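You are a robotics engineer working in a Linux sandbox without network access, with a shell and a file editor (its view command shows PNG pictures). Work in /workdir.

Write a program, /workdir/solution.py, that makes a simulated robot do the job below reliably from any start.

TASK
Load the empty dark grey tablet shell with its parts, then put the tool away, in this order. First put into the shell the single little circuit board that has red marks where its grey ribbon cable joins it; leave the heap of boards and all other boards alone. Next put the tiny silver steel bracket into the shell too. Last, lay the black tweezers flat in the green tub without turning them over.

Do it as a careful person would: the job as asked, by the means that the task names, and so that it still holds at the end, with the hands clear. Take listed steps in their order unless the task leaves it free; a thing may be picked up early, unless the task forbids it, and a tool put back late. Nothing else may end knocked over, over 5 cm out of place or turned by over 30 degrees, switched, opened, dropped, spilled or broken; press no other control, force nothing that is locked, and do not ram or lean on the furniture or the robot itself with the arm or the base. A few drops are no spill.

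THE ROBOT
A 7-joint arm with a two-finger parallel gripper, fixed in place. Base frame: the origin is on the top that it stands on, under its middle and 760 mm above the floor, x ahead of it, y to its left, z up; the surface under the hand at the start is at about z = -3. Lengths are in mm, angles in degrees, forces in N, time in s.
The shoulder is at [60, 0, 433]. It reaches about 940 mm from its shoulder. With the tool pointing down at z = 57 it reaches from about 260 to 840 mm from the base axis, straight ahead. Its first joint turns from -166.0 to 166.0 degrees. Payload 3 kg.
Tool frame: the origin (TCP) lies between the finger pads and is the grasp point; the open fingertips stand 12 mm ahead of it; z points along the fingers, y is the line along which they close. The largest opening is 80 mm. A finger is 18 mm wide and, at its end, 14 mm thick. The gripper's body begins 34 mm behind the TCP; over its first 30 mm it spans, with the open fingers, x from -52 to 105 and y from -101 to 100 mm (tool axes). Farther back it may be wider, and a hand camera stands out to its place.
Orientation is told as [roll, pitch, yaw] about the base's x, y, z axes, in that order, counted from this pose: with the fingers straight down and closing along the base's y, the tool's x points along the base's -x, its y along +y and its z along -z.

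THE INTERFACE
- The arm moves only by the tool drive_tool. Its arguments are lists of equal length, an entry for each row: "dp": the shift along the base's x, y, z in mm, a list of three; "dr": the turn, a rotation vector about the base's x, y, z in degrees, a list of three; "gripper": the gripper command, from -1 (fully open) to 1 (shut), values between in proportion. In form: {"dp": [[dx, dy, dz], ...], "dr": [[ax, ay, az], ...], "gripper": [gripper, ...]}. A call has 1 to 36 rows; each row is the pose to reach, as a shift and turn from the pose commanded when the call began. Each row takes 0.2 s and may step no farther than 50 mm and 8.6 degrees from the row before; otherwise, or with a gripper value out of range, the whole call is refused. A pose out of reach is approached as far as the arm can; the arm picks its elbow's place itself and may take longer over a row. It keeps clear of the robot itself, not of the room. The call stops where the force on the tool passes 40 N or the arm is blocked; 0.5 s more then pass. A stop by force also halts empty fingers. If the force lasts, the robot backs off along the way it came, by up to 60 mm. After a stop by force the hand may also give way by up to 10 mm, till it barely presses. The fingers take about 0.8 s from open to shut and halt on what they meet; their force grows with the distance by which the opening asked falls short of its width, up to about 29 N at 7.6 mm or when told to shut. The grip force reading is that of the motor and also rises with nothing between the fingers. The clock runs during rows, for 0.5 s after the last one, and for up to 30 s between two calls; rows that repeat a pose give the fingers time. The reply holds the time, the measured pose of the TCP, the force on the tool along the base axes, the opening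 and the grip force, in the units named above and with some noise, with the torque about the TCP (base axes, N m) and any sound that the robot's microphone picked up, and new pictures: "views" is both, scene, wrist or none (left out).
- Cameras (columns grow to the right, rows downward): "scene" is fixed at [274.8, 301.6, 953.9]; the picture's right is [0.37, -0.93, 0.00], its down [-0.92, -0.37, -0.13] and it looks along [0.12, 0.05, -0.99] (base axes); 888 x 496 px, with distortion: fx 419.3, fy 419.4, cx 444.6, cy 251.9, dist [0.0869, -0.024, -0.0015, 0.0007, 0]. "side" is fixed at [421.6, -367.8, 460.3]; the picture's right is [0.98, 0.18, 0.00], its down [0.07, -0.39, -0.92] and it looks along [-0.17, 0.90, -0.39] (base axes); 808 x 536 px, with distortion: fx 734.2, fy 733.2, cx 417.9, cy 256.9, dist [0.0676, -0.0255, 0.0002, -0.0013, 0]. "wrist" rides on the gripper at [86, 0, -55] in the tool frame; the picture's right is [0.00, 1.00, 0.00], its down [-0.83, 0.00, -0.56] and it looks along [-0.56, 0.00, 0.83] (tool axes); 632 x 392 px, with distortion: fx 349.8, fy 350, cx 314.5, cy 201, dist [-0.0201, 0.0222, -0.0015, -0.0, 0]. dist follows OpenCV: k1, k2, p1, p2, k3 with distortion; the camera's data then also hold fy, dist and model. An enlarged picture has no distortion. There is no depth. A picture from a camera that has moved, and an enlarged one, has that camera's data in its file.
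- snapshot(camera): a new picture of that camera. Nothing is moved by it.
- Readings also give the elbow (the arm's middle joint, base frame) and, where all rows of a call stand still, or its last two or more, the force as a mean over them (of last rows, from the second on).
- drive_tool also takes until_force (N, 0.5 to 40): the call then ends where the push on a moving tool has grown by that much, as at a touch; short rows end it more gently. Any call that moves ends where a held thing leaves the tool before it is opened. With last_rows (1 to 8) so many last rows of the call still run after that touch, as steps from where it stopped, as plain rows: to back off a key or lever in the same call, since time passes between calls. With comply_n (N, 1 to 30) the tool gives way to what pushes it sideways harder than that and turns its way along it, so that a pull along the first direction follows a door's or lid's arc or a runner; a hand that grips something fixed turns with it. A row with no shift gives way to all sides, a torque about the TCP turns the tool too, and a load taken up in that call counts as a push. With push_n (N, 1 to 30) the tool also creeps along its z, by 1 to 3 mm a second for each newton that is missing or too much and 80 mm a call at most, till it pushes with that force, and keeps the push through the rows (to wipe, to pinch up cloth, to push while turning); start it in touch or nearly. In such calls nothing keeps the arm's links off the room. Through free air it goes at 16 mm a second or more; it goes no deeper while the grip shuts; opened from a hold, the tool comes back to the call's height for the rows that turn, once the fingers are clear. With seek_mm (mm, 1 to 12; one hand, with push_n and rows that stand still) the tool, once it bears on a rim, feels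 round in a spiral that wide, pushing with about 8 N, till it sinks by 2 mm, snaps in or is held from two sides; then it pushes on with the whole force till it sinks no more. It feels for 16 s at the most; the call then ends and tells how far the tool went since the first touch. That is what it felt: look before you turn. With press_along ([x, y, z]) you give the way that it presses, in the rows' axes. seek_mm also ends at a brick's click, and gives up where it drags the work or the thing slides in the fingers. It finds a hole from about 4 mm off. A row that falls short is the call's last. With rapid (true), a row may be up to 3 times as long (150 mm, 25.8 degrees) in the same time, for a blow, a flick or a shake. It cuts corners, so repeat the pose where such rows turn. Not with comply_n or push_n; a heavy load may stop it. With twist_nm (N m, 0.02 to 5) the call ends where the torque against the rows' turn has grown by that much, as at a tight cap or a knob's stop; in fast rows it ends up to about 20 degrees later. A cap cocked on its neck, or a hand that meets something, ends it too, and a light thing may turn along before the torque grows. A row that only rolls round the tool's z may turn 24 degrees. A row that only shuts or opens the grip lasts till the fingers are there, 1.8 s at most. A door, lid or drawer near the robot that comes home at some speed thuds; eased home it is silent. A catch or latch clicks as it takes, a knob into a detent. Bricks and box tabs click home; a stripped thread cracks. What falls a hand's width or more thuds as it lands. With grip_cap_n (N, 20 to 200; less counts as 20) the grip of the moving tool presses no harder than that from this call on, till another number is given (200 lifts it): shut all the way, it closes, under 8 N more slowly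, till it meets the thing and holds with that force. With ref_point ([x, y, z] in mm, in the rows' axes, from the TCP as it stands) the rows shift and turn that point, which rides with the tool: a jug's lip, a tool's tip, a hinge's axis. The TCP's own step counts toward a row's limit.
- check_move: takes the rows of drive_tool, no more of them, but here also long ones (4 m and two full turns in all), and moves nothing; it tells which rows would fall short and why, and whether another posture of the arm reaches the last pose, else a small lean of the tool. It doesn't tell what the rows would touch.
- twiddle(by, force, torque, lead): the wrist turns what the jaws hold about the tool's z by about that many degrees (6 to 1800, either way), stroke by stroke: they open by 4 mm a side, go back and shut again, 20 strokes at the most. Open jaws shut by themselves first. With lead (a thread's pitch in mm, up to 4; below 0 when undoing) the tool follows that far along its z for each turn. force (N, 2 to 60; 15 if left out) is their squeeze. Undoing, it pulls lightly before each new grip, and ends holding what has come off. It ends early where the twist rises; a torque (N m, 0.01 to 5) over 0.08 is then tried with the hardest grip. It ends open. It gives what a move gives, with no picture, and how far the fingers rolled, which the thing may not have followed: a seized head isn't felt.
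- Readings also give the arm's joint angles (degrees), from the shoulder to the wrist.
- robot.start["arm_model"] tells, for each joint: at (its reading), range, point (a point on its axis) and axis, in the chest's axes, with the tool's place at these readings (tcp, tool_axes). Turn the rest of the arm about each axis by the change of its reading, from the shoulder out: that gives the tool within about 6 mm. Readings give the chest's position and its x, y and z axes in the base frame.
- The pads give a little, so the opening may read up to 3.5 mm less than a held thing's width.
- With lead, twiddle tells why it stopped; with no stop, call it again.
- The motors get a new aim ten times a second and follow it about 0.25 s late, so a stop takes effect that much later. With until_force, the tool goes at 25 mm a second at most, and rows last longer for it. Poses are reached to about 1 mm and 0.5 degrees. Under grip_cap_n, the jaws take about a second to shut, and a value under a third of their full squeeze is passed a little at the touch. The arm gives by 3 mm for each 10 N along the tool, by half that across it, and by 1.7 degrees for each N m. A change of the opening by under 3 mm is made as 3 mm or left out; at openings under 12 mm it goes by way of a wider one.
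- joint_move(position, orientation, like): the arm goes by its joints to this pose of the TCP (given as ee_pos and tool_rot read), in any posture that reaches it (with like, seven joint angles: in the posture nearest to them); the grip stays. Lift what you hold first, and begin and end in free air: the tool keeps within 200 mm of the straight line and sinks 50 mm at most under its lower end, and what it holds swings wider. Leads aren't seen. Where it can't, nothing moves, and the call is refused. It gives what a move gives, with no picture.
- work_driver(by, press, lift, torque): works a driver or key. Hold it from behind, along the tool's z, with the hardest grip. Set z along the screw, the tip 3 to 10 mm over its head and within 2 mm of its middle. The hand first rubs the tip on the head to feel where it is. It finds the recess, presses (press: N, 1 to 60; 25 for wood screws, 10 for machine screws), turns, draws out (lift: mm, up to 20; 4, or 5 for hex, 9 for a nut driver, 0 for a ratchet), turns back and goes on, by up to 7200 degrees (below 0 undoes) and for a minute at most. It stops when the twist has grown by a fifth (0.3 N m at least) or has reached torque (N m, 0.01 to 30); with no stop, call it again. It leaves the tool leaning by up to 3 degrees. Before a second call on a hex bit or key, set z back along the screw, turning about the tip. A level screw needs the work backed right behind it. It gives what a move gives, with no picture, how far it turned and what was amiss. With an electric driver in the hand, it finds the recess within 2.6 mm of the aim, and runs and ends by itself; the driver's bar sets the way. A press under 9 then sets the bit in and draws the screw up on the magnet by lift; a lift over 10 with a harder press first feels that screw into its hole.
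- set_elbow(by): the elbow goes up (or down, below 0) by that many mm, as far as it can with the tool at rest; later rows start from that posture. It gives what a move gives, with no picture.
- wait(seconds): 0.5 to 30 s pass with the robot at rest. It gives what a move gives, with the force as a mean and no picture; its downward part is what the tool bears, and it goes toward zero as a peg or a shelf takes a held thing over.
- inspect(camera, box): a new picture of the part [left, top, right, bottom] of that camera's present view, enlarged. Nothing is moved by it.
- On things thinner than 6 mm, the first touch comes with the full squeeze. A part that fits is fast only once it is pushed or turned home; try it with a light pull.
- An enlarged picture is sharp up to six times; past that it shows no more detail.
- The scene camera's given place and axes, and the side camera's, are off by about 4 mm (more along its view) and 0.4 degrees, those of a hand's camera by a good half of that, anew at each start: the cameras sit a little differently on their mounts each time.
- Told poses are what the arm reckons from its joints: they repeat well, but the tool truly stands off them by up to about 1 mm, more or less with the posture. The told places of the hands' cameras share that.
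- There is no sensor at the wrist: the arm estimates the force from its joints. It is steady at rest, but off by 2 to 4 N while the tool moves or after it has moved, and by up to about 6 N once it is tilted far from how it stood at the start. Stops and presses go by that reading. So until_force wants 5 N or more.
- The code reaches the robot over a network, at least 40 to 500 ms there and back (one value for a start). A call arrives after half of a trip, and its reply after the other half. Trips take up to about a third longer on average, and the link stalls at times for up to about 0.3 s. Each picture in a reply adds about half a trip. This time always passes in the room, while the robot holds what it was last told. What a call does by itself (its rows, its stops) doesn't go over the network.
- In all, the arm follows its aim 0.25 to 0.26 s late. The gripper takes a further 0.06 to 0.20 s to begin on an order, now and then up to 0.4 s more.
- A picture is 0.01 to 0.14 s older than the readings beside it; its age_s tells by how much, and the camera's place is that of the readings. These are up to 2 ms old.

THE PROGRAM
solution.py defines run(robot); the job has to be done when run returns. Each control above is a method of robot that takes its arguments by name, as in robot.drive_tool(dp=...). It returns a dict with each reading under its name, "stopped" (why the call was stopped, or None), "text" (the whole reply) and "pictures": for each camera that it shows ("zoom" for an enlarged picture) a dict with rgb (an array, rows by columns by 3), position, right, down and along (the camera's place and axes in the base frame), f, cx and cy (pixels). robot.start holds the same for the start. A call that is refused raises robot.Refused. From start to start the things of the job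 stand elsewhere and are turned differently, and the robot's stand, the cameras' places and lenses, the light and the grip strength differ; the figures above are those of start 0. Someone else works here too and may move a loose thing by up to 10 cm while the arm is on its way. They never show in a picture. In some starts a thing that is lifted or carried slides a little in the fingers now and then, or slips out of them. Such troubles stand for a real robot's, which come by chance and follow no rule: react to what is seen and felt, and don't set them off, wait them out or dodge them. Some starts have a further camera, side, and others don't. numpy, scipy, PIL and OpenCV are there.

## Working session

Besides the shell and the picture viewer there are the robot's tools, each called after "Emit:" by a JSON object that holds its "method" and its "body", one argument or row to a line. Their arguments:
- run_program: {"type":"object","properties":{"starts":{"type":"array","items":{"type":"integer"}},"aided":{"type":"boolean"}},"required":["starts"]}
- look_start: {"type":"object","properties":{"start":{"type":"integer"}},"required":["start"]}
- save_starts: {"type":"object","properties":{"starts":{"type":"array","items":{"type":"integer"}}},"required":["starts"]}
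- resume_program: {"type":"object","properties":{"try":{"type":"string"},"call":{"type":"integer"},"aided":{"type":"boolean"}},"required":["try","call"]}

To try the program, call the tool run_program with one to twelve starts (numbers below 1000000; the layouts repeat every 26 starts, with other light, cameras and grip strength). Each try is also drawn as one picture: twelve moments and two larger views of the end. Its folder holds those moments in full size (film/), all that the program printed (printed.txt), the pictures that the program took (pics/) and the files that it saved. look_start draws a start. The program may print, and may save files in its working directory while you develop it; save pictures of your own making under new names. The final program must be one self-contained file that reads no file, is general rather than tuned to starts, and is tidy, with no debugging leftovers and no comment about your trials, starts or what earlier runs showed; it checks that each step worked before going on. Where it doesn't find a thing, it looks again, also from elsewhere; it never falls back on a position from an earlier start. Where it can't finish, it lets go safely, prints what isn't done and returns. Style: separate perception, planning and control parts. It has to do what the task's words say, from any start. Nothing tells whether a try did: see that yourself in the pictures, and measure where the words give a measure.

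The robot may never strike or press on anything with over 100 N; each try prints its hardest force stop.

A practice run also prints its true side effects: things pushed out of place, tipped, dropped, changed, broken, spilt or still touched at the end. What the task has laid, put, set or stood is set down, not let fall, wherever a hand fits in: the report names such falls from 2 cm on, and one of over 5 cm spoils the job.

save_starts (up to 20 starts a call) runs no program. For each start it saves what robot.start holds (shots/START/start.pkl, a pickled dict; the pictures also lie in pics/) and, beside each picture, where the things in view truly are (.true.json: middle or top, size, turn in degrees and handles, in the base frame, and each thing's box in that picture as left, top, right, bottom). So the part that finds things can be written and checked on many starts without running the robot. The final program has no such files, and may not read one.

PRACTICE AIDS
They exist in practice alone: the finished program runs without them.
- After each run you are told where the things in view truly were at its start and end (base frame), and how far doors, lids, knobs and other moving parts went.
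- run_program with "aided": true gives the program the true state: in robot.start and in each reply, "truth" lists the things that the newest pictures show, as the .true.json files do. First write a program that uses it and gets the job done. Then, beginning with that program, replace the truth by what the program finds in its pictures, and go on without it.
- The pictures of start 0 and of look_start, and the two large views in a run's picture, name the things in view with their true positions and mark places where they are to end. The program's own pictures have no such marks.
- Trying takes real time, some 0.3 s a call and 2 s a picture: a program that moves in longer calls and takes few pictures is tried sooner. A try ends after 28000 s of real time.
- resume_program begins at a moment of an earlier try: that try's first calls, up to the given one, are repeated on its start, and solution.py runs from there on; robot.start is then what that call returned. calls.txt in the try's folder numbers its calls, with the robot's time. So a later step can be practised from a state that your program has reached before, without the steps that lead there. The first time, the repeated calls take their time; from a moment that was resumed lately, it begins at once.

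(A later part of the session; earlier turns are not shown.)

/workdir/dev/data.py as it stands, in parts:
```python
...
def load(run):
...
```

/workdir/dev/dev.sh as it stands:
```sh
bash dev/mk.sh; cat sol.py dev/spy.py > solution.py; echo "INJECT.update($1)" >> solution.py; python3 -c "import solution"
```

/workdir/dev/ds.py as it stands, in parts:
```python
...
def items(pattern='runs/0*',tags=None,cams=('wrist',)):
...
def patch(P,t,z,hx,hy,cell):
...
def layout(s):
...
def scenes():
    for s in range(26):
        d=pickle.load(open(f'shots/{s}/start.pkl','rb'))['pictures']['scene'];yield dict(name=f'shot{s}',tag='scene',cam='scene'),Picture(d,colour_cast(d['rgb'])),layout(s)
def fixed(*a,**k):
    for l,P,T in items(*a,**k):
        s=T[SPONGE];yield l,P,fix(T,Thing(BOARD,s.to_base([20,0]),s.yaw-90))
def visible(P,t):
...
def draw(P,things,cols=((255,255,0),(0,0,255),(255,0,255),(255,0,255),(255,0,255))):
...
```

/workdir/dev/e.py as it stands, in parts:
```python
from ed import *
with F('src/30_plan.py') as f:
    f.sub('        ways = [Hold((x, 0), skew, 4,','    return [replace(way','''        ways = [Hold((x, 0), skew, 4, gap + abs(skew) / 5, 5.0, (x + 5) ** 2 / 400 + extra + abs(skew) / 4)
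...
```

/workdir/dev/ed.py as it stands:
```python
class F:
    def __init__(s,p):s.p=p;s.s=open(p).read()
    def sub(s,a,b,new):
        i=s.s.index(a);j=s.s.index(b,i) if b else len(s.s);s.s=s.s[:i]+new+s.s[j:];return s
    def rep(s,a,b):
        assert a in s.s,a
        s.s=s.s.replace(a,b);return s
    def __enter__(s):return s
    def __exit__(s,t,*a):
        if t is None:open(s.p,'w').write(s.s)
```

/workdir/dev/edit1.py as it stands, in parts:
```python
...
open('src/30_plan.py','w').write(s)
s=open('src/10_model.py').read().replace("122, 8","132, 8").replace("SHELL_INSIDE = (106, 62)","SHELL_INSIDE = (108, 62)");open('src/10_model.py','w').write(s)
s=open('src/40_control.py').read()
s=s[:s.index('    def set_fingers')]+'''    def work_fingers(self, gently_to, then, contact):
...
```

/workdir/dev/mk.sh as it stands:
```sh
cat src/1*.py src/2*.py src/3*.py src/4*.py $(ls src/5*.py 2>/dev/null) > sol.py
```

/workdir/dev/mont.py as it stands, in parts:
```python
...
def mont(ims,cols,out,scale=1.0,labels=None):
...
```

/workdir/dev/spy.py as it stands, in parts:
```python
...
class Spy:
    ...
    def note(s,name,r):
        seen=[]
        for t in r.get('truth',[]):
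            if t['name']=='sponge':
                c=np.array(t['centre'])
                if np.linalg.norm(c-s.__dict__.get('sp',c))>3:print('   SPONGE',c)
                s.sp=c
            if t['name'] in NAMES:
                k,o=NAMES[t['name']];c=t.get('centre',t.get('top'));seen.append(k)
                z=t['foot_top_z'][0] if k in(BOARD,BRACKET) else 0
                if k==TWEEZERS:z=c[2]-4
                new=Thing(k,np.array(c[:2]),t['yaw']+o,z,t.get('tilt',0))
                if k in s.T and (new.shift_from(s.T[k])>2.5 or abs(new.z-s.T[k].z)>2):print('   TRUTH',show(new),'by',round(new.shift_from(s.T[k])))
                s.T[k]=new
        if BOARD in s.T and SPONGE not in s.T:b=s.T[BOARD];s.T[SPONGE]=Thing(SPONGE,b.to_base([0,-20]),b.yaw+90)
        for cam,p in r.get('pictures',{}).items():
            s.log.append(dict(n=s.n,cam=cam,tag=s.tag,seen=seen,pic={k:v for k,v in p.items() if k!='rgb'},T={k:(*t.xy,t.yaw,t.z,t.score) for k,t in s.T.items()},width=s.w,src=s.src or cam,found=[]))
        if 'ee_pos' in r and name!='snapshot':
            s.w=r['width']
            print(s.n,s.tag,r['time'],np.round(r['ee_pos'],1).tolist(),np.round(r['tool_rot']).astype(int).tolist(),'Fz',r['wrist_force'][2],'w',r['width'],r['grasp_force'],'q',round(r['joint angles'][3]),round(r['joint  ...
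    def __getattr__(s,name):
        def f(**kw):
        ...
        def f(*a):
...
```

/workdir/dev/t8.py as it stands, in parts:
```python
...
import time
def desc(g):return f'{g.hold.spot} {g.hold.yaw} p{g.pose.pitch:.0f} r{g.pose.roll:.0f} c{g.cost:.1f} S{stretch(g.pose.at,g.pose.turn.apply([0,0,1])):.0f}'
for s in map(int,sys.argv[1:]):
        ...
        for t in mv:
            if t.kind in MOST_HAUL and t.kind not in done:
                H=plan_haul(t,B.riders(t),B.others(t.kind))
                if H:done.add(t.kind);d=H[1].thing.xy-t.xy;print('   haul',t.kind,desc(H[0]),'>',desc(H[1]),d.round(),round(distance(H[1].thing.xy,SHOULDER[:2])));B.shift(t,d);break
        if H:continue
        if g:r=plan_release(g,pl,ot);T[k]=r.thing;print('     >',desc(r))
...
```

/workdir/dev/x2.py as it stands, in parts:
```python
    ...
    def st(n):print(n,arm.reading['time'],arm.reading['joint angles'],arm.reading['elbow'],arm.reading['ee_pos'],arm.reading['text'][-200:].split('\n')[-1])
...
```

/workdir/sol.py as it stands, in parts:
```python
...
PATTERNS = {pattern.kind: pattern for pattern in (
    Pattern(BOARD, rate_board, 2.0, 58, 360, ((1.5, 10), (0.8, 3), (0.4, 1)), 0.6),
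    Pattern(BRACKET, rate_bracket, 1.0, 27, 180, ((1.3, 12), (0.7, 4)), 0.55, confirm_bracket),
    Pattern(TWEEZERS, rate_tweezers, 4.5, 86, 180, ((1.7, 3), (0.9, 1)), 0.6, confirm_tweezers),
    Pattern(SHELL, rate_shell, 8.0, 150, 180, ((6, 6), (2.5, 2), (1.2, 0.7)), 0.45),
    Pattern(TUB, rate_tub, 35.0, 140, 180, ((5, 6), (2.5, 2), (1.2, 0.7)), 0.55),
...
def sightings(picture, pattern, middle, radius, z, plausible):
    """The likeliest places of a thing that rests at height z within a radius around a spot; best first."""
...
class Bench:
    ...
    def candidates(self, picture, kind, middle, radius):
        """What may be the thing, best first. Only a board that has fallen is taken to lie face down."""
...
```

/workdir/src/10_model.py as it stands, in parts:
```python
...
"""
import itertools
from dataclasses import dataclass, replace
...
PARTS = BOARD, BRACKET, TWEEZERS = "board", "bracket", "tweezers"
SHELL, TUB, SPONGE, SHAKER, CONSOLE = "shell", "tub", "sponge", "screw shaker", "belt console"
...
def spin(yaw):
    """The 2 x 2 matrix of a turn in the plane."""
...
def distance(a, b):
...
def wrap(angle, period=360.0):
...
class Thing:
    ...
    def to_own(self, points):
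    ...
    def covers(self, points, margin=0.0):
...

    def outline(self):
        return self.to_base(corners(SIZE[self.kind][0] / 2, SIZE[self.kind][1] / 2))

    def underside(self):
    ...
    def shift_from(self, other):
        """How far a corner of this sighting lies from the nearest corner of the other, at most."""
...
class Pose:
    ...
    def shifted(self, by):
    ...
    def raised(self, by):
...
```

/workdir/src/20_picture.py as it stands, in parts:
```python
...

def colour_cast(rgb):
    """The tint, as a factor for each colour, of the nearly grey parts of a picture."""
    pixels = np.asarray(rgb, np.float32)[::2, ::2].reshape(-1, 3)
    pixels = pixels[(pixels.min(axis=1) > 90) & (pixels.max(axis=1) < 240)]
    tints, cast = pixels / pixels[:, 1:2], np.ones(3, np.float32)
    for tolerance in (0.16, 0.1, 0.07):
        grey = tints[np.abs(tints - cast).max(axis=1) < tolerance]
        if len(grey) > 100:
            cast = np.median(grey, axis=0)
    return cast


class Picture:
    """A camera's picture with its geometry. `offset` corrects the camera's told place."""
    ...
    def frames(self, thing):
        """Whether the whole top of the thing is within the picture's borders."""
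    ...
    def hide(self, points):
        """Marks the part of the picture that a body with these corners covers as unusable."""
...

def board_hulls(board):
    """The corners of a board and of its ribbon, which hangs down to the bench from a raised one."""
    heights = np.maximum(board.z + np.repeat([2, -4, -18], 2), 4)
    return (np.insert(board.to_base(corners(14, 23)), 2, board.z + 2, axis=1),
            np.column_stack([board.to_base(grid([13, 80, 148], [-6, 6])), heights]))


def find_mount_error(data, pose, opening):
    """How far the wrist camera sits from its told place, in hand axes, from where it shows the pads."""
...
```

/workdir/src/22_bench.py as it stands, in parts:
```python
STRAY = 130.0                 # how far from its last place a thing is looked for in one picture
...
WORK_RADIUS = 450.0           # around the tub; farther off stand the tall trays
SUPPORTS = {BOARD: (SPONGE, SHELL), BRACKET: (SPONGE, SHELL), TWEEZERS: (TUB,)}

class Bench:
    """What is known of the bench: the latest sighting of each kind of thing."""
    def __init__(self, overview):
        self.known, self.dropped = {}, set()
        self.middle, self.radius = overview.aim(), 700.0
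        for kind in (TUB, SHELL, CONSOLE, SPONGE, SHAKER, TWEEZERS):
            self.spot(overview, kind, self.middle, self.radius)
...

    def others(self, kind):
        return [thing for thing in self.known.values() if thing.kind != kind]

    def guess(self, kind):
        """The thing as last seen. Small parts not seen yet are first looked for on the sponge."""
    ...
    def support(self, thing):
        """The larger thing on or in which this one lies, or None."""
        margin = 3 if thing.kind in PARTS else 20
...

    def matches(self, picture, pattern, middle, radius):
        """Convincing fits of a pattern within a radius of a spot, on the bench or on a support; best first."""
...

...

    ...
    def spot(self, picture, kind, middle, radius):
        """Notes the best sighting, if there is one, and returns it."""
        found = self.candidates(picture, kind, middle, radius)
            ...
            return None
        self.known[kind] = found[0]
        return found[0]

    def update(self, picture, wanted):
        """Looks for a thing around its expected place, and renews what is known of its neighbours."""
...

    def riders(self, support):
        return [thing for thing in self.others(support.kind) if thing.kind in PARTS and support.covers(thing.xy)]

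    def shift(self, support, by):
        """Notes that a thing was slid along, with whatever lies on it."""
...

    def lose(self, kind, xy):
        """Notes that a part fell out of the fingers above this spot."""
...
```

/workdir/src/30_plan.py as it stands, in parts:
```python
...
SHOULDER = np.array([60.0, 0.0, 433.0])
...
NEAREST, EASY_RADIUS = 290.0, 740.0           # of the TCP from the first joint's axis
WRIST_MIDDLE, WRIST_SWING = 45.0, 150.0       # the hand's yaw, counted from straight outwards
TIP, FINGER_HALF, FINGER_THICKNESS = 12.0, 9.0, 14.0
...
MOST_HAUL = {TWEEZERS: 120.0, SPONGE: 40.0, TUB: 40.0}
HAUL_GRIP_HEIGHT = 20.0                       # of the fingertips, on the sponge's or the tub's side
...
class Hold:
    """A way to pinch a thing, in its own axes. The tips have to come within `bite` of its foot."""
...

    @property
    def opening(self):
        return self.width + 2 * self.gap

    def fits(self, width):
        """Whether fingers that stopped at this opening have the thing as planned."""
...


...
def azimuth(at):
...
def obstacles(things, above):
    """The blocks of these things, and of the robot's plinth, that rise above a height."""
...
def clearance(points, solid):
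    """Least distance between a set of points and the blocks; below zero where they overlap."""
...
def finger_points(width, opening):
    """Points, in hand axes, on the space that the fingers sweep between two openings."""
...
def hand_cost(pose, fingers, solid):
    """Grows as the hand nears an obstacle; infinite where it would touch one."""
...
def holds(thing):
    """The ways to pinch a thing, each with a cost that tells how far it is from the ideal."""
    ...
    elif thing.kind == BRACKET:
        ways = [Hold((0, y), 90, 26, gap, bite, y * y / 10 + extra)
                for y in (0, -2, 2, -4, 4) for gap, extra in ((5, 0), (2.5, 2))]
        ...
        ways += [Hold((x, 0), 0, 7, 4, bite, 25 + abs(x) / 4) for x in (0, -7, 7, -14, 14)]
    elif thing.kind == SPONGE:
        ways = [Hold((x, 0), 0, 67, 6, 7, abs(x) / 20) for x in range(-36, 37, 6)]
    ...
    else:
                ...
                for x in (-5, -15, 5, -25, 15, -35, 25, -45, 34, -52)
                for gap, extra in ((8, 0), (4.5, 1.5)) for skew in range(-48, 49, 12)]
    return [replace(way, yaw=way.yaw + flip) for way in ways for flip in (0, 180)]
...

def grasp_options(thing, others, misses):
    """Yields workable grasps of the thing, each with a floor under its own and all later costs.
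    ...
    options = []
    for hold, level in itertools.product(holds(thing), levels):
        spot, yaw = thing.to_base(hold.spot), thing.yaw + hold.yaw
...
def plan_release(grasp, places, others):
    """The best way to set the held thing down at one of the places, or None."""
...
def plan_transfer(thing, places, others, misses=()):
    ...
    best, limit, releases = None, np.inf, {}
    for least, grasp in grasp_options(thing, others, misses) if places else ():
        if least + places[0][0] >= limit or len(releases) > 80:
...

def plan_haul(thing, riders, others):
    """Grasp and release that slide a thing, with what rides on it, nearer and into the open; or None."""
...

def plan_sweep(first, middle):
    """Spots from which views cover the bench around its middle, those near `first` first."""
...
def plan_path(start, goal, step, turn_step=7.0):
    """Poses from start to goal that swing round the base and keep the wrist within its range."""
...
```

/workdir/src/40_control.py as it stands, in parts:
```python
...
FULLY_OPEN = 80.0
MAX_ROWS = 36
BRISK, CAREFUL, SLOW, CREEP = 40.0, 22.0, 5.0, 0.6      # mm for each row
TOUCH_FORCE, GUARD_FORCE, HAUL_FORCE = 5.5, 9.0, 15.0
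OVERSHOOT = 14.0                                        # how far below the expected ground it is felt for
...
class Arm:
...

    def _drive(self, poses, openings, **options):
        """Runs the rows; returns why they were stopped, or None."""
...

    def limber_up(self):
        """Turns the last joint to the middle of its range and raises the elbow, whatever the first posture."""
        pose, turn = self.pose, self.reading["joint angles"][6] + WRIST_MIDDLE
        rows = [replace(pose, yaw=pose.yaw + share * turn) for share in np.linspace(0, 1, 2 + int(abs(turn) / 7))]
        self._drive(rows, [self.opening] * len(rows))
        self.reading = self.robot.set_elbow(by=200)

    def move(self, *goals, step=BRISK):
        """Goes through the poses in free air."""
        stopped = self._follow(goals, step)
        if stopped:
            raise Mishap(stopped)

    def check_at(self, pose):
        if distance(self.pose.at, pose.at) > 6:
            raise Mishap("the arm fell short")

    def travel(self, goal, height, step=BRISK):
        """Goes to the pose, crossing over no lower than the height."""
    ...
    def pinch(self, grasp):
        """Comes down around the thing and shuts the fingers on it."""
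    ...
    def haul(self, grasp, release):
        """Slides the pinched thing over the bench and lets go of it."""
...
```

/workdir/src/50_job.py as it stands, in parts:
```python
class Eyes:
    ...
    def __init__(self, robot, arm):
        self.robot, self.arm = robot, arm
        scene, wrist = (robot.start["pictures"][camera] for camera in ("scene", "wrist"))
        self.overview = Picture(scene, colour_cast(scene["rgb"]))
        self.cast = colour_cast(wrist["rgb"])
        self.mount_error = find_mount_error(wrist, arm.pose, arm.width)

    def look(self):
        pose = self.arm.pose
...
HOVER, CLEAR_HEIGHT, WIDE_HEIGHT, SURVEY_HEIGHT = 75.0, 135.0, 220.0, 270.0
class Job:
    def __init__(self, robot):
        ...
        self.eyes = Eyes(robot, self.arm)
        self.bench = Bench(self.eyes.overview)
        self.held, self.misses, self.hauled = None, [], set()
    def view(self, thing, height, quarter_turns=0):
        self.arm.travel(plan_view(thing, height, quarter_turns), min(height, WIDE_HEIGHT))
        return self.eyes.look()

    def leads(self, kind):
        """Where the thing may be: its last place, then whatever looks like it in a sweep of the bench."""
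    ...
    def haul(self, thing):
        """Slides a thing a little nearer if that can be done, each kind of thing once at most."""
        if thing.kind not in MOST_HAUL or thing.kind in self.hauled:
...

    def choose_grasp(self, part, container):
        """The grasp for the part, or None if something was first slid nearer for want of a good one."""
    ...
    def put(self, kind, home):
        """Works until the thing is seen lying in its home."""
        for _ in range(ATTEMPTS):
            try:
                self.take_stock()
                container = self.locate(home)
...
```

View /workdir/v/b.png

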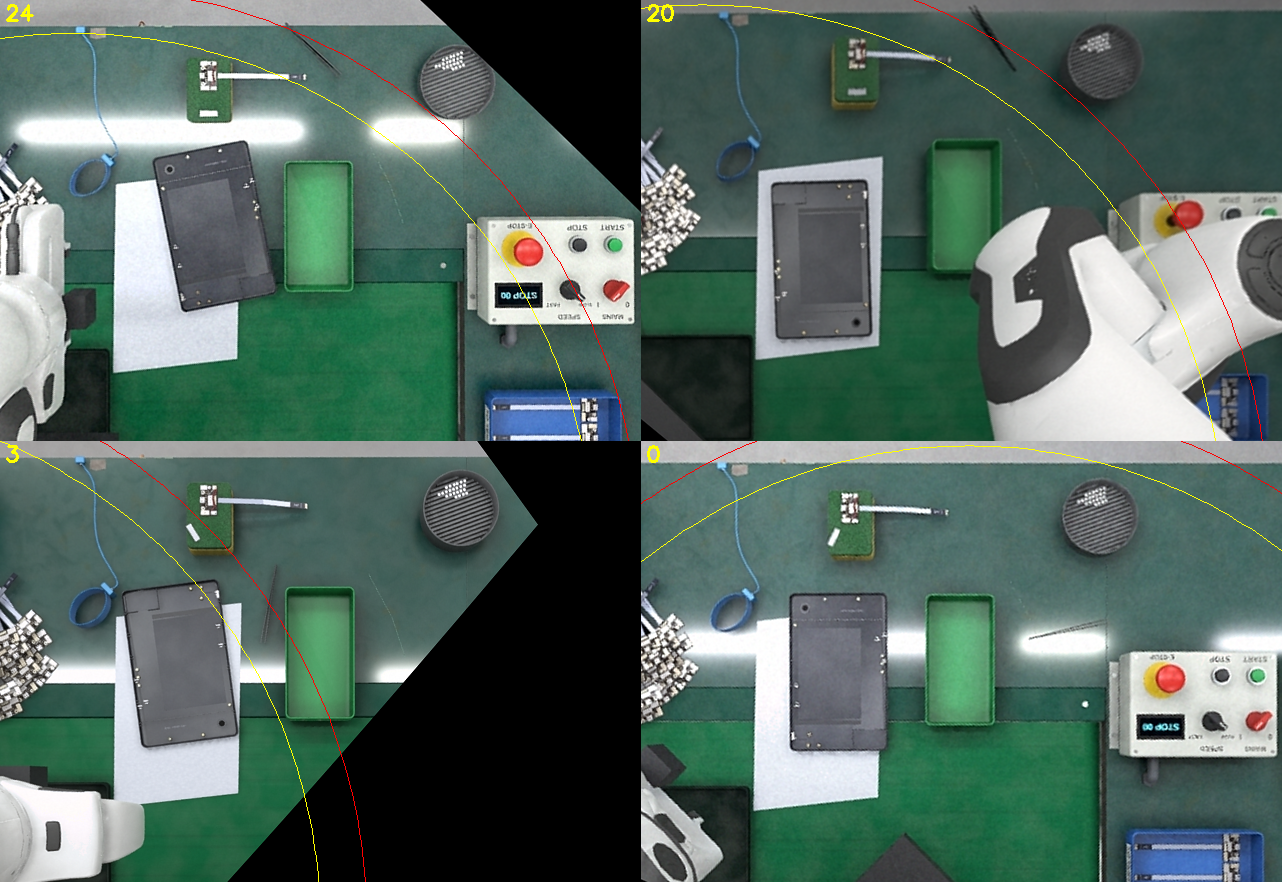

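View /workdir/v/a.png

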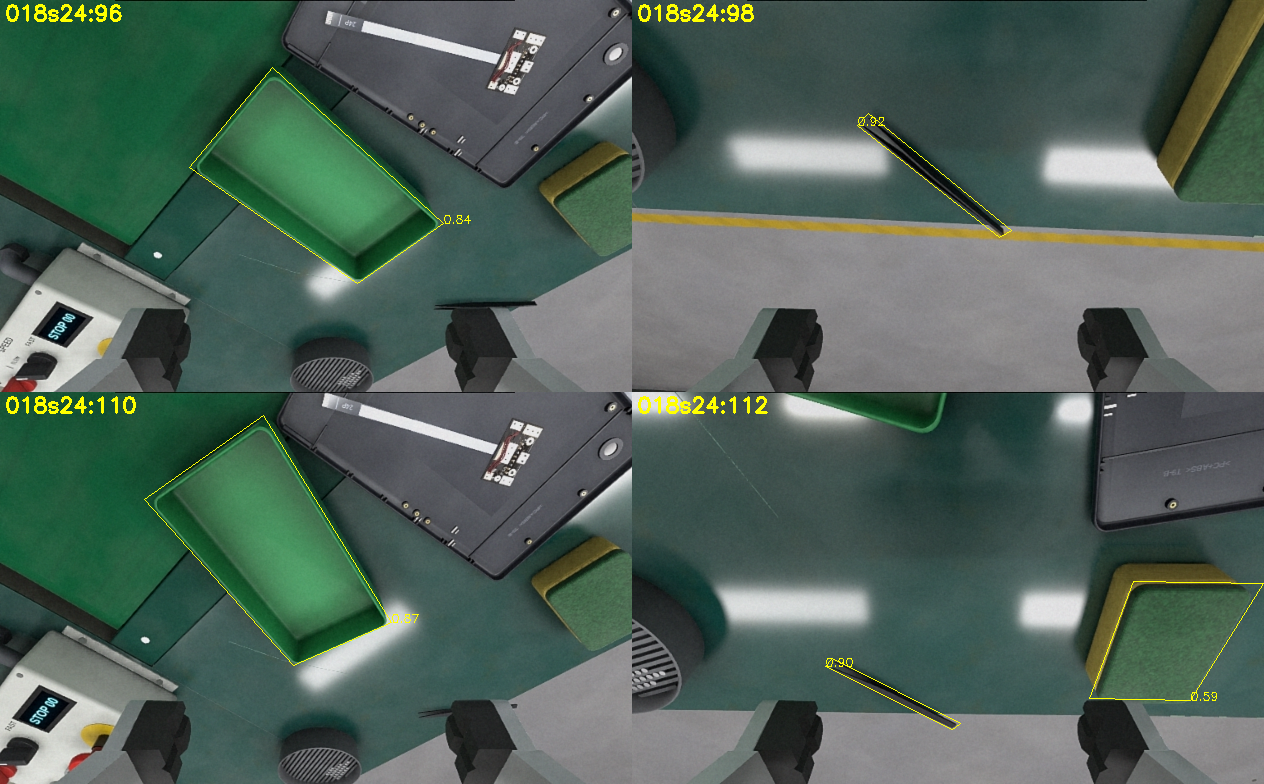

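```bash
cd /workdir && rm -rf src_bak2 && cp -r src src_bak2 && cat > dev/e20.py <<'E'
from ed import F
with F('src/30_plan.py') as f:
    f.sub('        ways = [Hold((0, y), 90, 26, gap, bite, y * y / 10 + extra)','    elif thing.kind == SPONGE:','''        ways = [Hold((0, y), 90 + skew, 26, gap + abs(skew) / 20, bite, y * y / 10 + extra + skew ** 2 / 50)
                for y in (0, -2, 2, -4, 4, -6.5, 6.5) for gap, extra in ((5, 0), (2.5, 2))
                for skew in (0, -14, 14, -28, 28) if abs(y) + abs(skew) / 5 < 7]
''')
    f.rep('for skew in range(-48, 49, 12)]','for skew in range(-24, 25, 12)]')
    f.rep('def grasp_options(thing, others, misses):','def grasp_options(thing, ways, others, misses=()):')
    f.rep('itertools.product(holds(thing), levels)','itertools.product(ways, levels)')
    f.rep('grasp_options(thing, others, misses) if places','grasp_options(thing, holds(thing), others, misses) if places')
    f.sub('def plan_haul(','def plan_sweep(','''def slides_freely(grasp, release, others):
    """Whether the hand stays clear of these things all the way from the one pose to the other."""
    fingers, solid = finger_points(grasp.hold.width, grasp.hold.width), obstacles(others, grasp.thing.z)
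    return all(np.isfinite(hand_cost(pose, fingers, solid)) for pose in plan_path(grasp.pose, release.pose, 4))


def plan_swing(tweezers, others):
    """A stroke of the shut fingers that swings the near end of far tweezers towards the robot; or None.

    The hand can then lean along them, which lets it reach farther than leaning across them."""
    inward = azimuth(tweezers.xy) + 180
    angle = wrap(tweezers.yaw - inward, 180)
    if distance(tweezers.xy, SHOULDER[:2]) < EASY_RADIUS or abs(angle) < 35:
        return None
    side, pivot = np.sign(angle), tweezers.xy - 10 * spin(inward + angle)[:, 0]
    start, end = (pivot + spin(inward + turn) @ (57, side * gap) + spin(inward) @ (0, side * FINGER_THICKNESS)
                  for turn, gap in ((angle, 13), (side * 8, 3)))
    swung = replace(tweezers, yaw=tweezers.yaw - angle + side * 8)
    ways = [Hold(tuple(tweezers.to_own(start)), inward - tweezers.yaw + flip, 0, 0, 0.5, 0) for flip in (0, 180)]
    for _, grasp in grasp_options(tweezers, ways, others):
        release = replace(grasp, thing=swung, pose=grasp.pose.shifted([*(end - start), 0]))
        if slides_freely(grasp, release, others) and clearance(swung.underside(), obstacles(others, 0)) > 3:
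            return grasp, release
    return None


def plan_haul(thing, others):
    """Grasp and release that slide a thing, with what rides on it, nearer and into the open; or None."""
    if thing.kind not in PARTS and distance(thing.xy, SHOULDER[:2]) < EASY_RADIUS:
        return None
    around = [other for other in others if not other.rides_on(thing)]
    solid = obstacles(around, thing.z)
    tightest = min(6.0, clearance(thing.underside(), solid) - 0.5)
    gripped, places = thing if thing.kind in PARTS else replace(thing, z=HAUL_GRIP_HEIGHT), []
    for bearing in azimuth(thing.xy) + np.arange(105, 256, 15):
        for length in np.arange(8, MOST_HAUL[thing.kind] + 1, 8):
            there = replace(thing, xy=thing.xy + length * spin(bearing)[:, 0])
            room = clearance(there.underside(), solid)
            if room < tightest:
                break
            cost = max(0.0, distance(there.xy, SHOULDER[:2]) - EASY_RADIUS) / 3 + 60 / (abs(room) + 10)
            places.append((cost + length / 100, replace(there, z=gripped.z)))
    places.sort(key=lambda place: place[0])
    for _, grasp in itertools.islice(grasp_options(gripped, holds(thing), others), 20):
        release = plan_release(grasp, places, around)
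        if release and slides_freely(grasp, release, around):
            return grasp, release
    return None


SLIDES = {TWEEZERS: (plan_swing, plan_haul), SPONGE: (plan_haul,), TUB: (plan_haul,)}


''')
with F('src/10_model.py') as f:
    f.rep('''    def outline(self):
''','''    def rides_on(self, support):
        return self.kind in PARTS and support.kind not in PARTS and support.covers(self.xy)

    def outline(self):
''')
with F('src/22_bench.py') as f:
    f.sub('    def riders(self','    def lose(','''    def shift(self, slid, by):
        """Notes that a thing was slid along, with whatever lies on it."""
        for thing in [slid, *(other for other in self.others(slid.kind) if other.rides_on(slid))]:
            self.known[thing.kind] = replace(thing, xy=thing.xy + by)

''')
    f.rep('''SUPPORTS = {''','''LANDMARKS = (TUB, SHELL, CONSOLE, SPONGE, SHAKER)       # those that are hardest to mistake come first
SUPPORTS = {''')
    f.rep('for kind in (TUB, SHELL, CONSOLE, SPONGE, SHAKER, TWEEZERS):','for kind in (*LANDMARKS, TWEEZERS):')
    f.sub('        """The larger thing on or in which','    def matches(','''        """The landmark on or in which the thing lies, or None. Only a surer landmark can bear another."""
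        kinds, margin = (LANDMARKS, 3) if thing.kind in PARTS else (LANDMARKS[:LANDMARKS.index(thing.kind)], 20)
        below = (self.known[kind] for kind in kinds if kind in self.known)
        return next((landmark for landmark in below if landmark.covers(thing.xy, margin)), None)

''')
    f.rep('''        self.known[kind] = found[0]
        return found[0]
''','''        self.known[kind] = found[0]
        self.known = {name: thing for name, thing in self.known.items() if name in PARTS or not self.support(thing)}
        return found[0]
''')
    f.rep('"""Notes the best sighting, if there is one, and returns it."""','"""Notes and returns the best sighting, if there is one. A landmark that it belies is forgotten."""')
with F('src/50_job.py') as f:
    f.sub('        """Slides a thing a little nearer','    def choose_grasp(','''        """Slides a thing into better reach if that can be done, in each way once at most."""
        for planner in SLIDES.get(thing.kind, ()):
            plan = None if (thing.kind, planner) in self.hauled else planner(thing, self.bench.others(thing.kind))
            if plan:
                grasp, release = plan
                self.arm.travel(grasp.pose.raised(HOVER), CLEAR_HEIGHT)
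                self.arm.pinch(grasp)
                self.hauled.add((thing.kind, planner))
                self.bench.shift(thing, release.thing.xy - thing.xy)
                self.arm.haul(grasp, release)
                return True
        return False

''')
    f.rep('''min(height, WIDE_HEIGHT))
''','''min(height, WIDE_HEIGHT))
        if height >= WIDE_HEIGHT:
            self.arm.right_elbow()
''')
    f.rep('''        self.overview = Picture(scene, colour_cast(scene["rgb"]))
''','''        self.overview = Picture(scene, colour_cast(scene["rgb"]))
        for link in arm_hulls(robot.start):
            self.overview.hide(link)
''')
with F('src/20_picture.py') as f:
    f.rep('''def board_hulls(''','''def arm_hulls(start):
    """Points around each link of the arm as it stands at the start."""
    model = start["arm_model"]
    joints = np.array([*model["point"], model["tcp"]]) @ start["chest axes"] + start["chest position"]
    ring = np.insert(LINK_RADIUS * spin(np.arange(0, 360, 30))[:, 0].T, 2, 0, axis=1)
    return [np.vstack([near + ring, far + ring]) for near, far in itertools.pairwise(joints)]


def board_hulls(''')
    f.rep('''

def colour_cast(''','''LINK_RADIUS = 60.0


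def colour_cast(''')
with F('src/40_control.py') as f:
    f.sub('    def limber_up(self):','    def move(','''    def limber_up(self):
        """Turns the last joint to the middle of its range and rights the elbow, whatever the first posture."""
        pose, turn = self.pose, self.joints[6] + WRIST_MIDDLE
        rows = [replace(pose, yaw=pose.yaw + share * turn) for share in np.linspace(0, 1, 2 + int(abs(turn) / 7))]
        self._drive(rows, [self.opening] * len(rows))
        self.right_elbow()

    def right_elbow(self):
        """Brings an elbow that has drifted aside back up, so that no joint runs into its stop."""
        if abs(self.joints[2]) < ELBOW_DRIFT:
            return
        with contextlib.suppress(self.robot.Refused):
            self.reading = self.robot.set_elbow(by=200)
            like = [azimuth(self.pose.at), *(self.joints[1:] * [np.cos(np.radians(self.joints[2])), 0, 1, 0, 1, 1])]
            self.reading = self.robot.joint_move(
                position=self.reading["ee_pos"], orientation=self.reading["tool_rot"], like=list(map(float, like)))

''')
    f.rep('''    def _drive(self''','''    @property
    def joints(self):
        return np.array(self.reading["joint angles"], float)

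    def _drive(self''')
    f.rep('''MAX_ROWS = 36
''','''MAX_ROWS = 36
ELBOW_DRIFT = 20.0                                      # of the third joint
''')
with F('src/10_model.py') as f: f.rep('import itertools','import contextlib\nimport itertools')
with F('dev/spy.py') as f:
    f.rep("'q',round(r['joint angles'][3]),round(r['joint angles'][6])","'q',round(r['joint angles'][2]),round(r['joint angles'][3]),round(r['joint angles'][6])")
with F('dev/t8.py') as f:
    f.sub("            if t.kind in MOST_HAUL","        if H:continue","""          for pl_ in SLIDES.get(t.kind,()):
            if (t.kind,pl_) not in done and not H:
                H=pl_(t,B.others(t.kind))
                if H:
                    done.add((t.kind,pl_));d=H[1].thing.xy-t.xy;print('  ',pl_.__name__,t.kind,desc(H[0]),'>',desc(H[1]),d.round(),round(distance(H[1].thing.xy,SHOULDER[:2])));B.shift(t,d);T[t.kind]=replace(T[t.kind],yaw=H[1].thing.yaw)
""")
    f.rep("f'{g.hold.spot} {g.hold.yaw} p","f'{np.round(g.hold.spot)} {g.hold.yaw:.0f} p")
with F('dev/ds.py') as f:
    f.sub("        d=pickle.load(open(f'shots/{s}/start.pkl','rb'))['pictures']['scene'];yield","def fixed(","""        st=pickle.load(open(f'shots/{s}/start.pkl','rb'));d=st['pictures']['scene'];P=Picture(d,colour_cast(d['rgb']))
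        for h in arm_hulls(st):P.hide(h)
        yield dict(name=f'shot{s}',tag='scene',cam='scene'),P,layout(s)
""")
E
PYTHONPATH=dev python3 dev/e20.py && bash dev/mk.sh && python3 dev/t8.py 24 20 3 8 9 15 22 | grep -v -E "board \[2|bracket" ; cat > dev/t9.py <<'E'
from ds import *
ims=[];labs=[]
for l,P,T in scenes():
    B=Bench(P)
    print(l['name'],' '.join(f"{k[:3]}:"+(f"{B.known[k].score:.2f}/{(distance(B.known[k].xy,T[k].xy) if k==SHAKER else B.known[k].shift_from(T[k])):.0f}" if k in B.known else f'---v{visible(P,T[k]):.1f}') for k in (*LANDMARKS,TWEEZERS)))
    if l['name'] in('shot16','shot10','shot20','shot6'):
        P.rgb[...,2]*=P.usable;ims.append(draw(P,[B.known[k] for k in LANDMARKS if k in B.known]));labs.append(l['name'])
mont(ims,2,'v/a.png',1,labs)
E
python3 dev/t9.py
```

```text
     > [2 0] 180 p0 r0 c3.5 S529
     > [0 0] 270 p0 r0 c2.2 S470
24 tweezers None
   plan_swing tweezers [60. 18.] -71 p36 r0 c11.4 S715 > [60. 18.] -71 p36 r0 c11.4 S669 [0. 0.] 843
24 tweezers [25  0] 180 p-24 r0 c9.5 S707
     > [25  0] 180 p-20 r0 c5.5 S522
     > [2 0] 180 p0 r0 c3.1 S427
     > [0 0] 270 p0 r0 c2.1 S372
20 tweezers [-52   0] 0 p-24 r-12 c21.1 S715
   plan_swing tweezers [-60. -19.] 113 p40 r0 c8.3 S708 > [-60. -19.] 113 p40 r0 c8.3 S666 [0. 0.] 840
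20 tweezers [-25   0] 0 p-24 r0 c5.5 S705
     > [-25   0] 0 p-20 r0 c5.5 S505
3 board None
   plan_haul sponge [-36   0] 0 p-40 r-4 c13.7 S707 > [-36   0] 0 p-40 r0 c32.1 S678 [-19.  35.] 817
3 board [-2  0] 180 p40 r0 c7.1 S706
     > [-2  0] 180 p40 r0 c4.1 S698
     > [0 0] 90 p-8 r0 c2.4 S587
3 tweezers None
   plan_haul tweezers [34  0] 180 p-20 r-12 c18.8 S712 > [34  0] 180 p-20 r0 c20.2 S671 [-110.   22.] 772
3 tweezers None
   plan_haul tub [ 94 -26] 90 p-20 r0 c3.4 S702 > [ 94 -26] 90 p-20 r0 c36.6 S671 [-33.  22.] 838
3 tweezers [34  0] 180 p-20 r-4 c14.9 S661
     > [34  0] 180 p-16 r-4 c12.4 S711
8 board [-5  0] 180 p0 r0 c2.3 S665
     > [-5  0] 180 p0 r0 c3.4 S499
     > [0 0] 90 p0 r0 c2.2 S433
8 tweezers [-35   0] 180 p12 r0 c4.4 S705
     > [-35   0] 180 p12 r0 c4.1 S585
     > [2 0] 180 p0 r0 c3.2 S525
     > [0 0] 270 p0 r0 c2.2 S469
9 tweezers [25  0] 180 p-4 r-8 c8.7 S706
     > [25  0] 180 p-4 r0 c2.7 S548
     > [2 0] 180 p0 r0 c3.1 S521
     > [0 0] 270 p0 r0 c2.0 S461
15 tweezers [25  0] 0 p12 r0 c5.3 S706
     > [25  0] 0 p12 r0 c4.1 S623
22 board [8 0] 180 p0 r0 c1.8 S689
     > [8 0] 180 p0 r0 c3.6 S474
     > [0 0] 90 p0 r0 c2.6 S491
22 tweezers [-45   0] 0 p0 r0 c5.1 S678
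     > [-45   0] 0 p0 r0 c2.4 S542
shot0 tub:0.92/5 she:0.79/5 bel:0.82/5 spo:0.51/4 scr:0.90/8 twe:---v1.0
shot1 tub:0.77/8 she:0.81/9 bel:0.67/13 spo:0.48/9 scr:0.80/20 twe:0.73/8
shot2 tub:0.89/4 she:0.70/6 bel:---v0.2 spo:0.50/4 scr:---v0.5 twe:0.64/3
shot3 tub:0.90/7 she:0.81/7 bel:---v0.0 spo:0.47/9 scr:---v1.0 twe:0.76/10
shot4 tub:0.89/7 she:0.78/8 bel:0.68/8 spo:0.57/7 scr:---v0.7 twe:0.63/11
shot5 tub:0.89/5 she:0.81/5 bel:---v0.2 spo:0.56/5 scr:0.75/397 twe:0.88/6
shot6 tub:0.85/2 she:0.77/7 bel:0.61/9 spo:0.56/5 scr:0.96/3 twe:0.69/494
shot7 tub:0.93/11 she:0.56/10 bel:---v0.1 spo:0.52/9 scr:0.91/10 twe:0.79/5
shot8 tub:0.80/2 she:0.70/5 bel:0.78/6 spo:0.53/2 scr:---v0.8 twe:0.73/4
shot9 tub:0.86/12 she:0.82/11 bel:---v0.1 spo:0.52/11 scr:---v0.1 twe:0.80/12
shot10 tub:0.91/6 she:0.70/5 bel:---v0.3 spo:0.52/4 scr:0.86/431 twe:0.86/5
shot11 tub:0.70/15 she:0.54/15 bel:0.65/14 spo:0.52/16 scr:---v0.5 twe:---v1.0
shot12 tub:0.73/0 she:0.90/6 bel:---v0.2 spo:0.47/5 scr:0.60/312 twe:0.74/4
shot13 tub:0.85/5 she:0.46/5 bel:0.77/10 spo:0.52/5 scr:0.95/3 twe:0.95/7
shot14 tub:0.72/16 she:0.90/9 bel:0.89/13 spo:0.56/7 scr:0.63/22 twe:0.83/7
shot15 tub:0.81/13 she:0.72/12 bel:0.74/15 spo:0.50/9 scr:---v0.9 twe:0.74/11
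shot16 tub:0.67/20 she:---v0.5 bel:0.66/4 spo:0.55/7 scr:0.80/503 twe:0.66/5
shot17 tub:0.94/5 she:---v0.4 bel:0.70/11 spo:0.50/4 scr:0.97/7 twe:0.84/10
shot18 tub:0.97/9 she:0.72/12 bel:---v0.0 spo:0.57/10 scr:0.73/10 twe:0.82/10
shot19 tub:0.88/8 she:0.73/5 bel:---v0.1 spo:0.45/6 scr:0.74/334 twe:---v1.0
shot20 tub:0.70/20 she:0.76/15 bel:0.56/78 spo:0.45/15 scr:0.82/311 twe:0.82/19
shot21 tub:0.91/10 she:0.74/6 bel:0.84/10 spo:0.54/8 scr:---v1.0 twe:0.64/8
shot22 tub:0.83/11 she:0.74/7 bel:0.87/12 spo:0.46/7 scr:---v0.3 twe:0.90/8
shot23 tub:0.80/8 she:0.75/10 bel:---v0.1 spo:0.51/8 scr:0.95/8 twe:---v1.0
shot24 tub:0.82/9 she:0.76/9 bel:0.85/7 spo:0.47/9 scr:---v0.9 twe:0.83/7
shot25 tub:0.85/6 she:0.74/8 bel:0.82/11 spo:0.48/8 scr:0.81/15 twe:0.77/9
```

View /workdir/v/a.png

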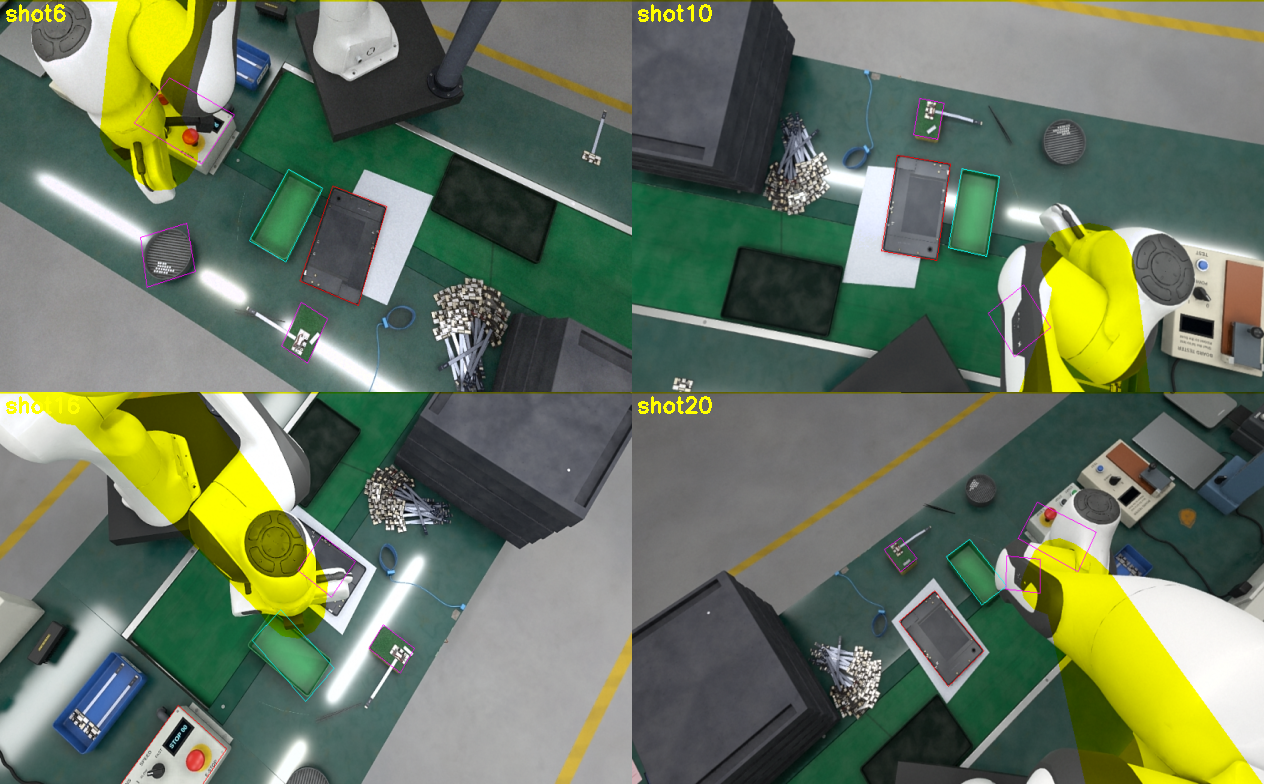

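```bash
cd /workdir && cat > dev/e21.py <<'E'
from ed import F
with F('src/20_picture.py') as f:
    f.sub('def arm_hulls(','def board_hulls(','');f.rep('LINK_RADIUS = 60.0\n','\n')
with F('src/50_job.py') as f:
    f.rep('''        for link in arm_hulls(robot.start):
            self.overview.hide(link)
''','')
with F('dev/ds.py') as f: f.rep("        for h in arm_hulls(st):P.hide(h)\n","")
E
PYTHONPATH=dev python3 dev/e21.py; sed -n 1,12p src/20_picture.py; bash dev/mk.sh; python3 dev/t9.py | awk '{print $1,$3,$4}' | paste - - ; cat > dev/t10.py <<'E'
from ds import *
from collections import Counter
C=Counter();ims=[];labs=[]
for l,P,T in fixed('runs/01[4-8]*',('locate.view',)):
    k=l['tag'].split()[1]
    if k not in T:continue
    B=Bench.__new__(Bench);B.known={x:T[x] for x in(TUB,SHELL,CONSOLE,SPONGE) if x in T};B.dropped=set();B.middle=T[TUB].xy;B.radius=450
    f=B.candidates(P,SHAKER,T[k].xy,220);v=visible(P,T[SHAKER]);d=distance(T[SHAKER].xy,T[k].xy)
    if f and distance(f[0].xy,T[SHAKER].xy)>30:
        C[k,'false']+=1;ims.append(draw(P,f[:1]));labs.append(l['name']+' %.2f'%f[0].score)
    elif d<220:C[k,'ok' if f else 'miss',round(v*4)/4]+=1
    else:C[k,'none']+=1
for k in sorted(C):print(k,C[k])
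if ims:mont(ims[:12],4,'v/a.png',.5,labs[:12])
E
python3 dev/t10.py
```

```text
# ======================================================================================
# Perception
# ======================================================================================

PAD_EDGES = np.array([[-9, 10.5, -10], [-9, 10.5, 6.4], [-9, 1.5, 14.5]])   # hand axes, y from the pad's face
FINGER_HULL = np.vstack([grid([-10, 10], [-3, 17], [-14, 5]), grid([-13, 13], [-3, 34], [22])])



def colour_cast(rgb):
    """The tint, as a factor for each colour, of the nearly grey parts of a picture."""
    pixels = np.asarray(rgb, np.float32)[::2, ::2].reshape(-1, 3)
shot0 she:0.79/5 bel:0.82/5	shot1 she:0.81/9 bel:0.67/13
shot2 she:0.70/6 bel:---v0.2	shot3 she:0.81/7 bel:---v0.0
shot4 she:0.78/8 bel:0.68/8	shot5 she:0.81/5 bel:0.78/9
shot6 she:0.77/7 bel:0.66/10	shot7 she:0.56/10 bel:---v0.1
shot8 she:0.70/5 bel:0.78/6	shot9 she:0.82/11 bel:---v0.1
shot10 she:0.70/5 bel:---v1.0	shot11 she:0.54/15 bel:0.65/14
shot12 she:0.90/6 bel:---v1.0	shot13 she:0.46/5 bel:0.77/10
shot14 she:0.90/9 bel:0.88/12	shot15 she:0.72/12 bel:0.74/15
shot16 she:---v1.0 bel:0.66/4	shot17 she:---v1.0 bel:0.70/11
shot18 she:0.72/12 bel:---v0.0	shot19 she:0.73/5 bel:---v1.0
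shot20 she:0.76/15 bel:0.68/105	shot21 she:0.67/7 bel:0.84/10
shot22 she:0.74/7 bel:0.87/12	shot23 she:0.75/10 bel:---v1.0
shot24 she:0.76/9 bel:0.85/7	shot25 she:0.74/8 bel:0.81/11
('board', 'false') 4
('board', 'none') 48
('bracket', 'false') 5
('bracket', 'none') 49
('shell', 'false') 19
('shell', 'none') 83
('tub', 'false') 12
('tub', 'none') 48
('tweezers', 'false') 6
('tweezers', 'miss', 0.0) 19
('tweezers', 'miss', 0.25) 3
('tweezers', 'none') 25
('tweezers', 'ok', 0.25) 2
('tweezers', 'ok', 0.5) 8
('tweezers', 'ok', 0.75) 19
```

View /workdir/v/a.png

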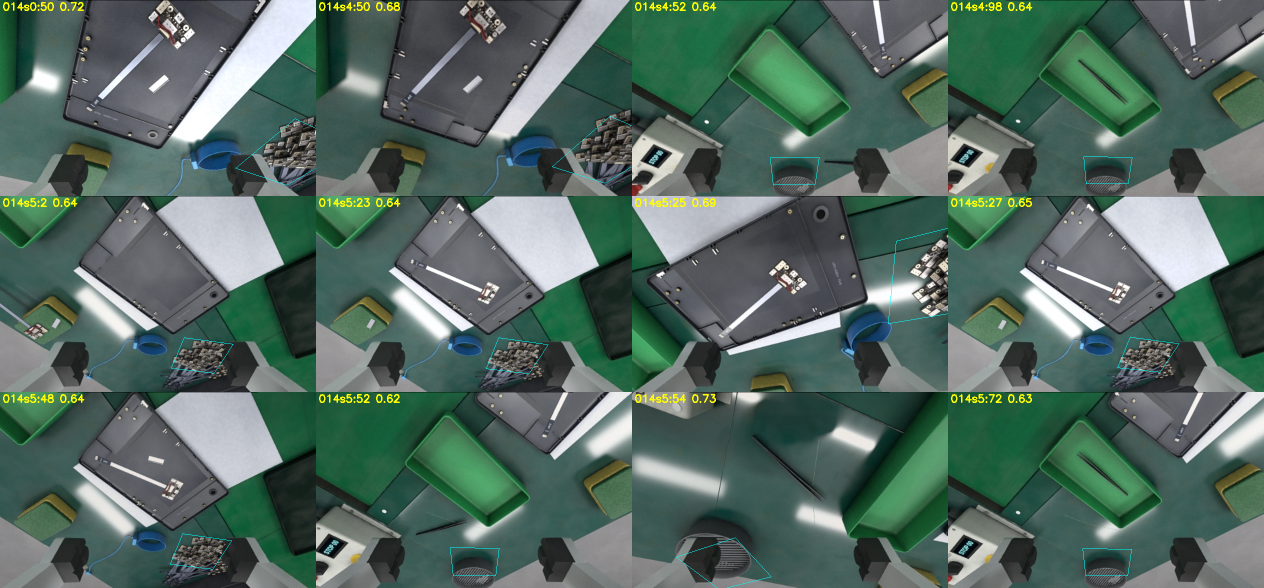

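```bash
cd /workdir && cat > dev/e22.py <<'E'
from ed import F
with F('src/20_picture.py') as f: f.rep('\n\n\n\ndef colour_cast','\n\n\ndef colour_cast')
with F('src/22_bench.py') as f:
    f.sub('        for kind in (*LANDMARKS, TWEEZERS):','    def others(','''        self.survey(overview, [TUB])
        if TUB in self.known:
            self.middle, self.radius = self.known[TUB].xy, WORK_RADIUS
        self.survey(overview, [SHELL, CONSOLE, SPONGE, TWEEZERS])

''')
    f.sub('    def update(self','    def shift(','''    def survey(self, overview, kinds):
        """Takes from a picture of the whole bench those things that it shows better than earlier ones."""
        for kind in kinds:
            found = self.candidates(overview, kind, self.middle, self.radius)
            if found and found[0].score > self.guess(kind).score:
                self.known[kind] = found[0]

    def update(self, picture, wanted):
        """Looks for a thing around its expected place, and renews what is known of its neighbours."""
        def due(last):
            if last.kind in (BOARD, BRACKET):
                return wanted.kind in (BOARD, BRACKET) and distance(last.xy, wanted.xy) < STRAY
            return last.score > 0 and distance(last.xy, wanted.xy) < 170 and picture.frames(last)

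        found = None
        for kind in dict.fromkeys([TUB, SHELL, SPONGE, BOARD, BRACKET, wanted.kind]):
            last = self.guess(kind)
            if kind == wanted.kind:
                found = self.spot(picture, kind, wanted.xy, STRAY)
            elif due(last):
                self.spot(picture, kind, last.xy, STRAY / 2 if kind in PARTS else STRAY)
        if found and found.kind in PARTS:
            self.spot(picture, SHAKER, found.xy, 2 * STRAY)
        return found

''')
with F('src/50_job.py') as f:
    f.sub('        scene, wrist = (robot.start','    def look(','''        wrist = robot.start["pictures"]["wrist"]
        self.cast = colour_cast(wrist["rgb"])
        self.mount_error = find_mount_error(wrist, arm.pose, arm.width)

    def overview(self):
        data = self.robot.snapshot(camera="scene")["pictures"]["scene"]
        return Picture(data, colour_cast(data["rgb"]))

''')
    f.rep('Bench(self.eyes.overview)','Bench(self.eyes.overview())')
    f.rep('''        """Works until the thing is seen lying in its home."""
''','''        """Works until the thing is seen lying in its home."""
        if kind == TWEEZERS:                    # the arm may have hidden their side of the bench before
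            self.bench.survey(self.eyes.overview(), [CONSOLE, TWEEZERS])
''')
E
PYTHONPATH=dev python3 dev/e22.py; bash dev/mk.sh; cat > dev/t11.py <<'E'
from ds import *
ims=[];labs=[]
for l,P,T in fixed('runs/018*',('tweezers',)):
    t=T.get(TWEEZERS)
    if t and t.score>45 and visible(P,replace(t,z=0))>.9:
        s=sightings(P,PATTERNS[TWEEZERS],t.xy,30,0.,lambda t:True)
        ims.append(patch(P,t,3,80,20,0.4));labs.append(l['name']+' h%d '%l['hand'].at[2]+(' %.2f/%.0f'%(s[0].score,s[0].shift_from(t)) if s else ''))
print(len(ims));mont(ims[:27],3,'v/a.png',1,labs[:27])
E
python3 dev/t11.py
```

```text
17
```

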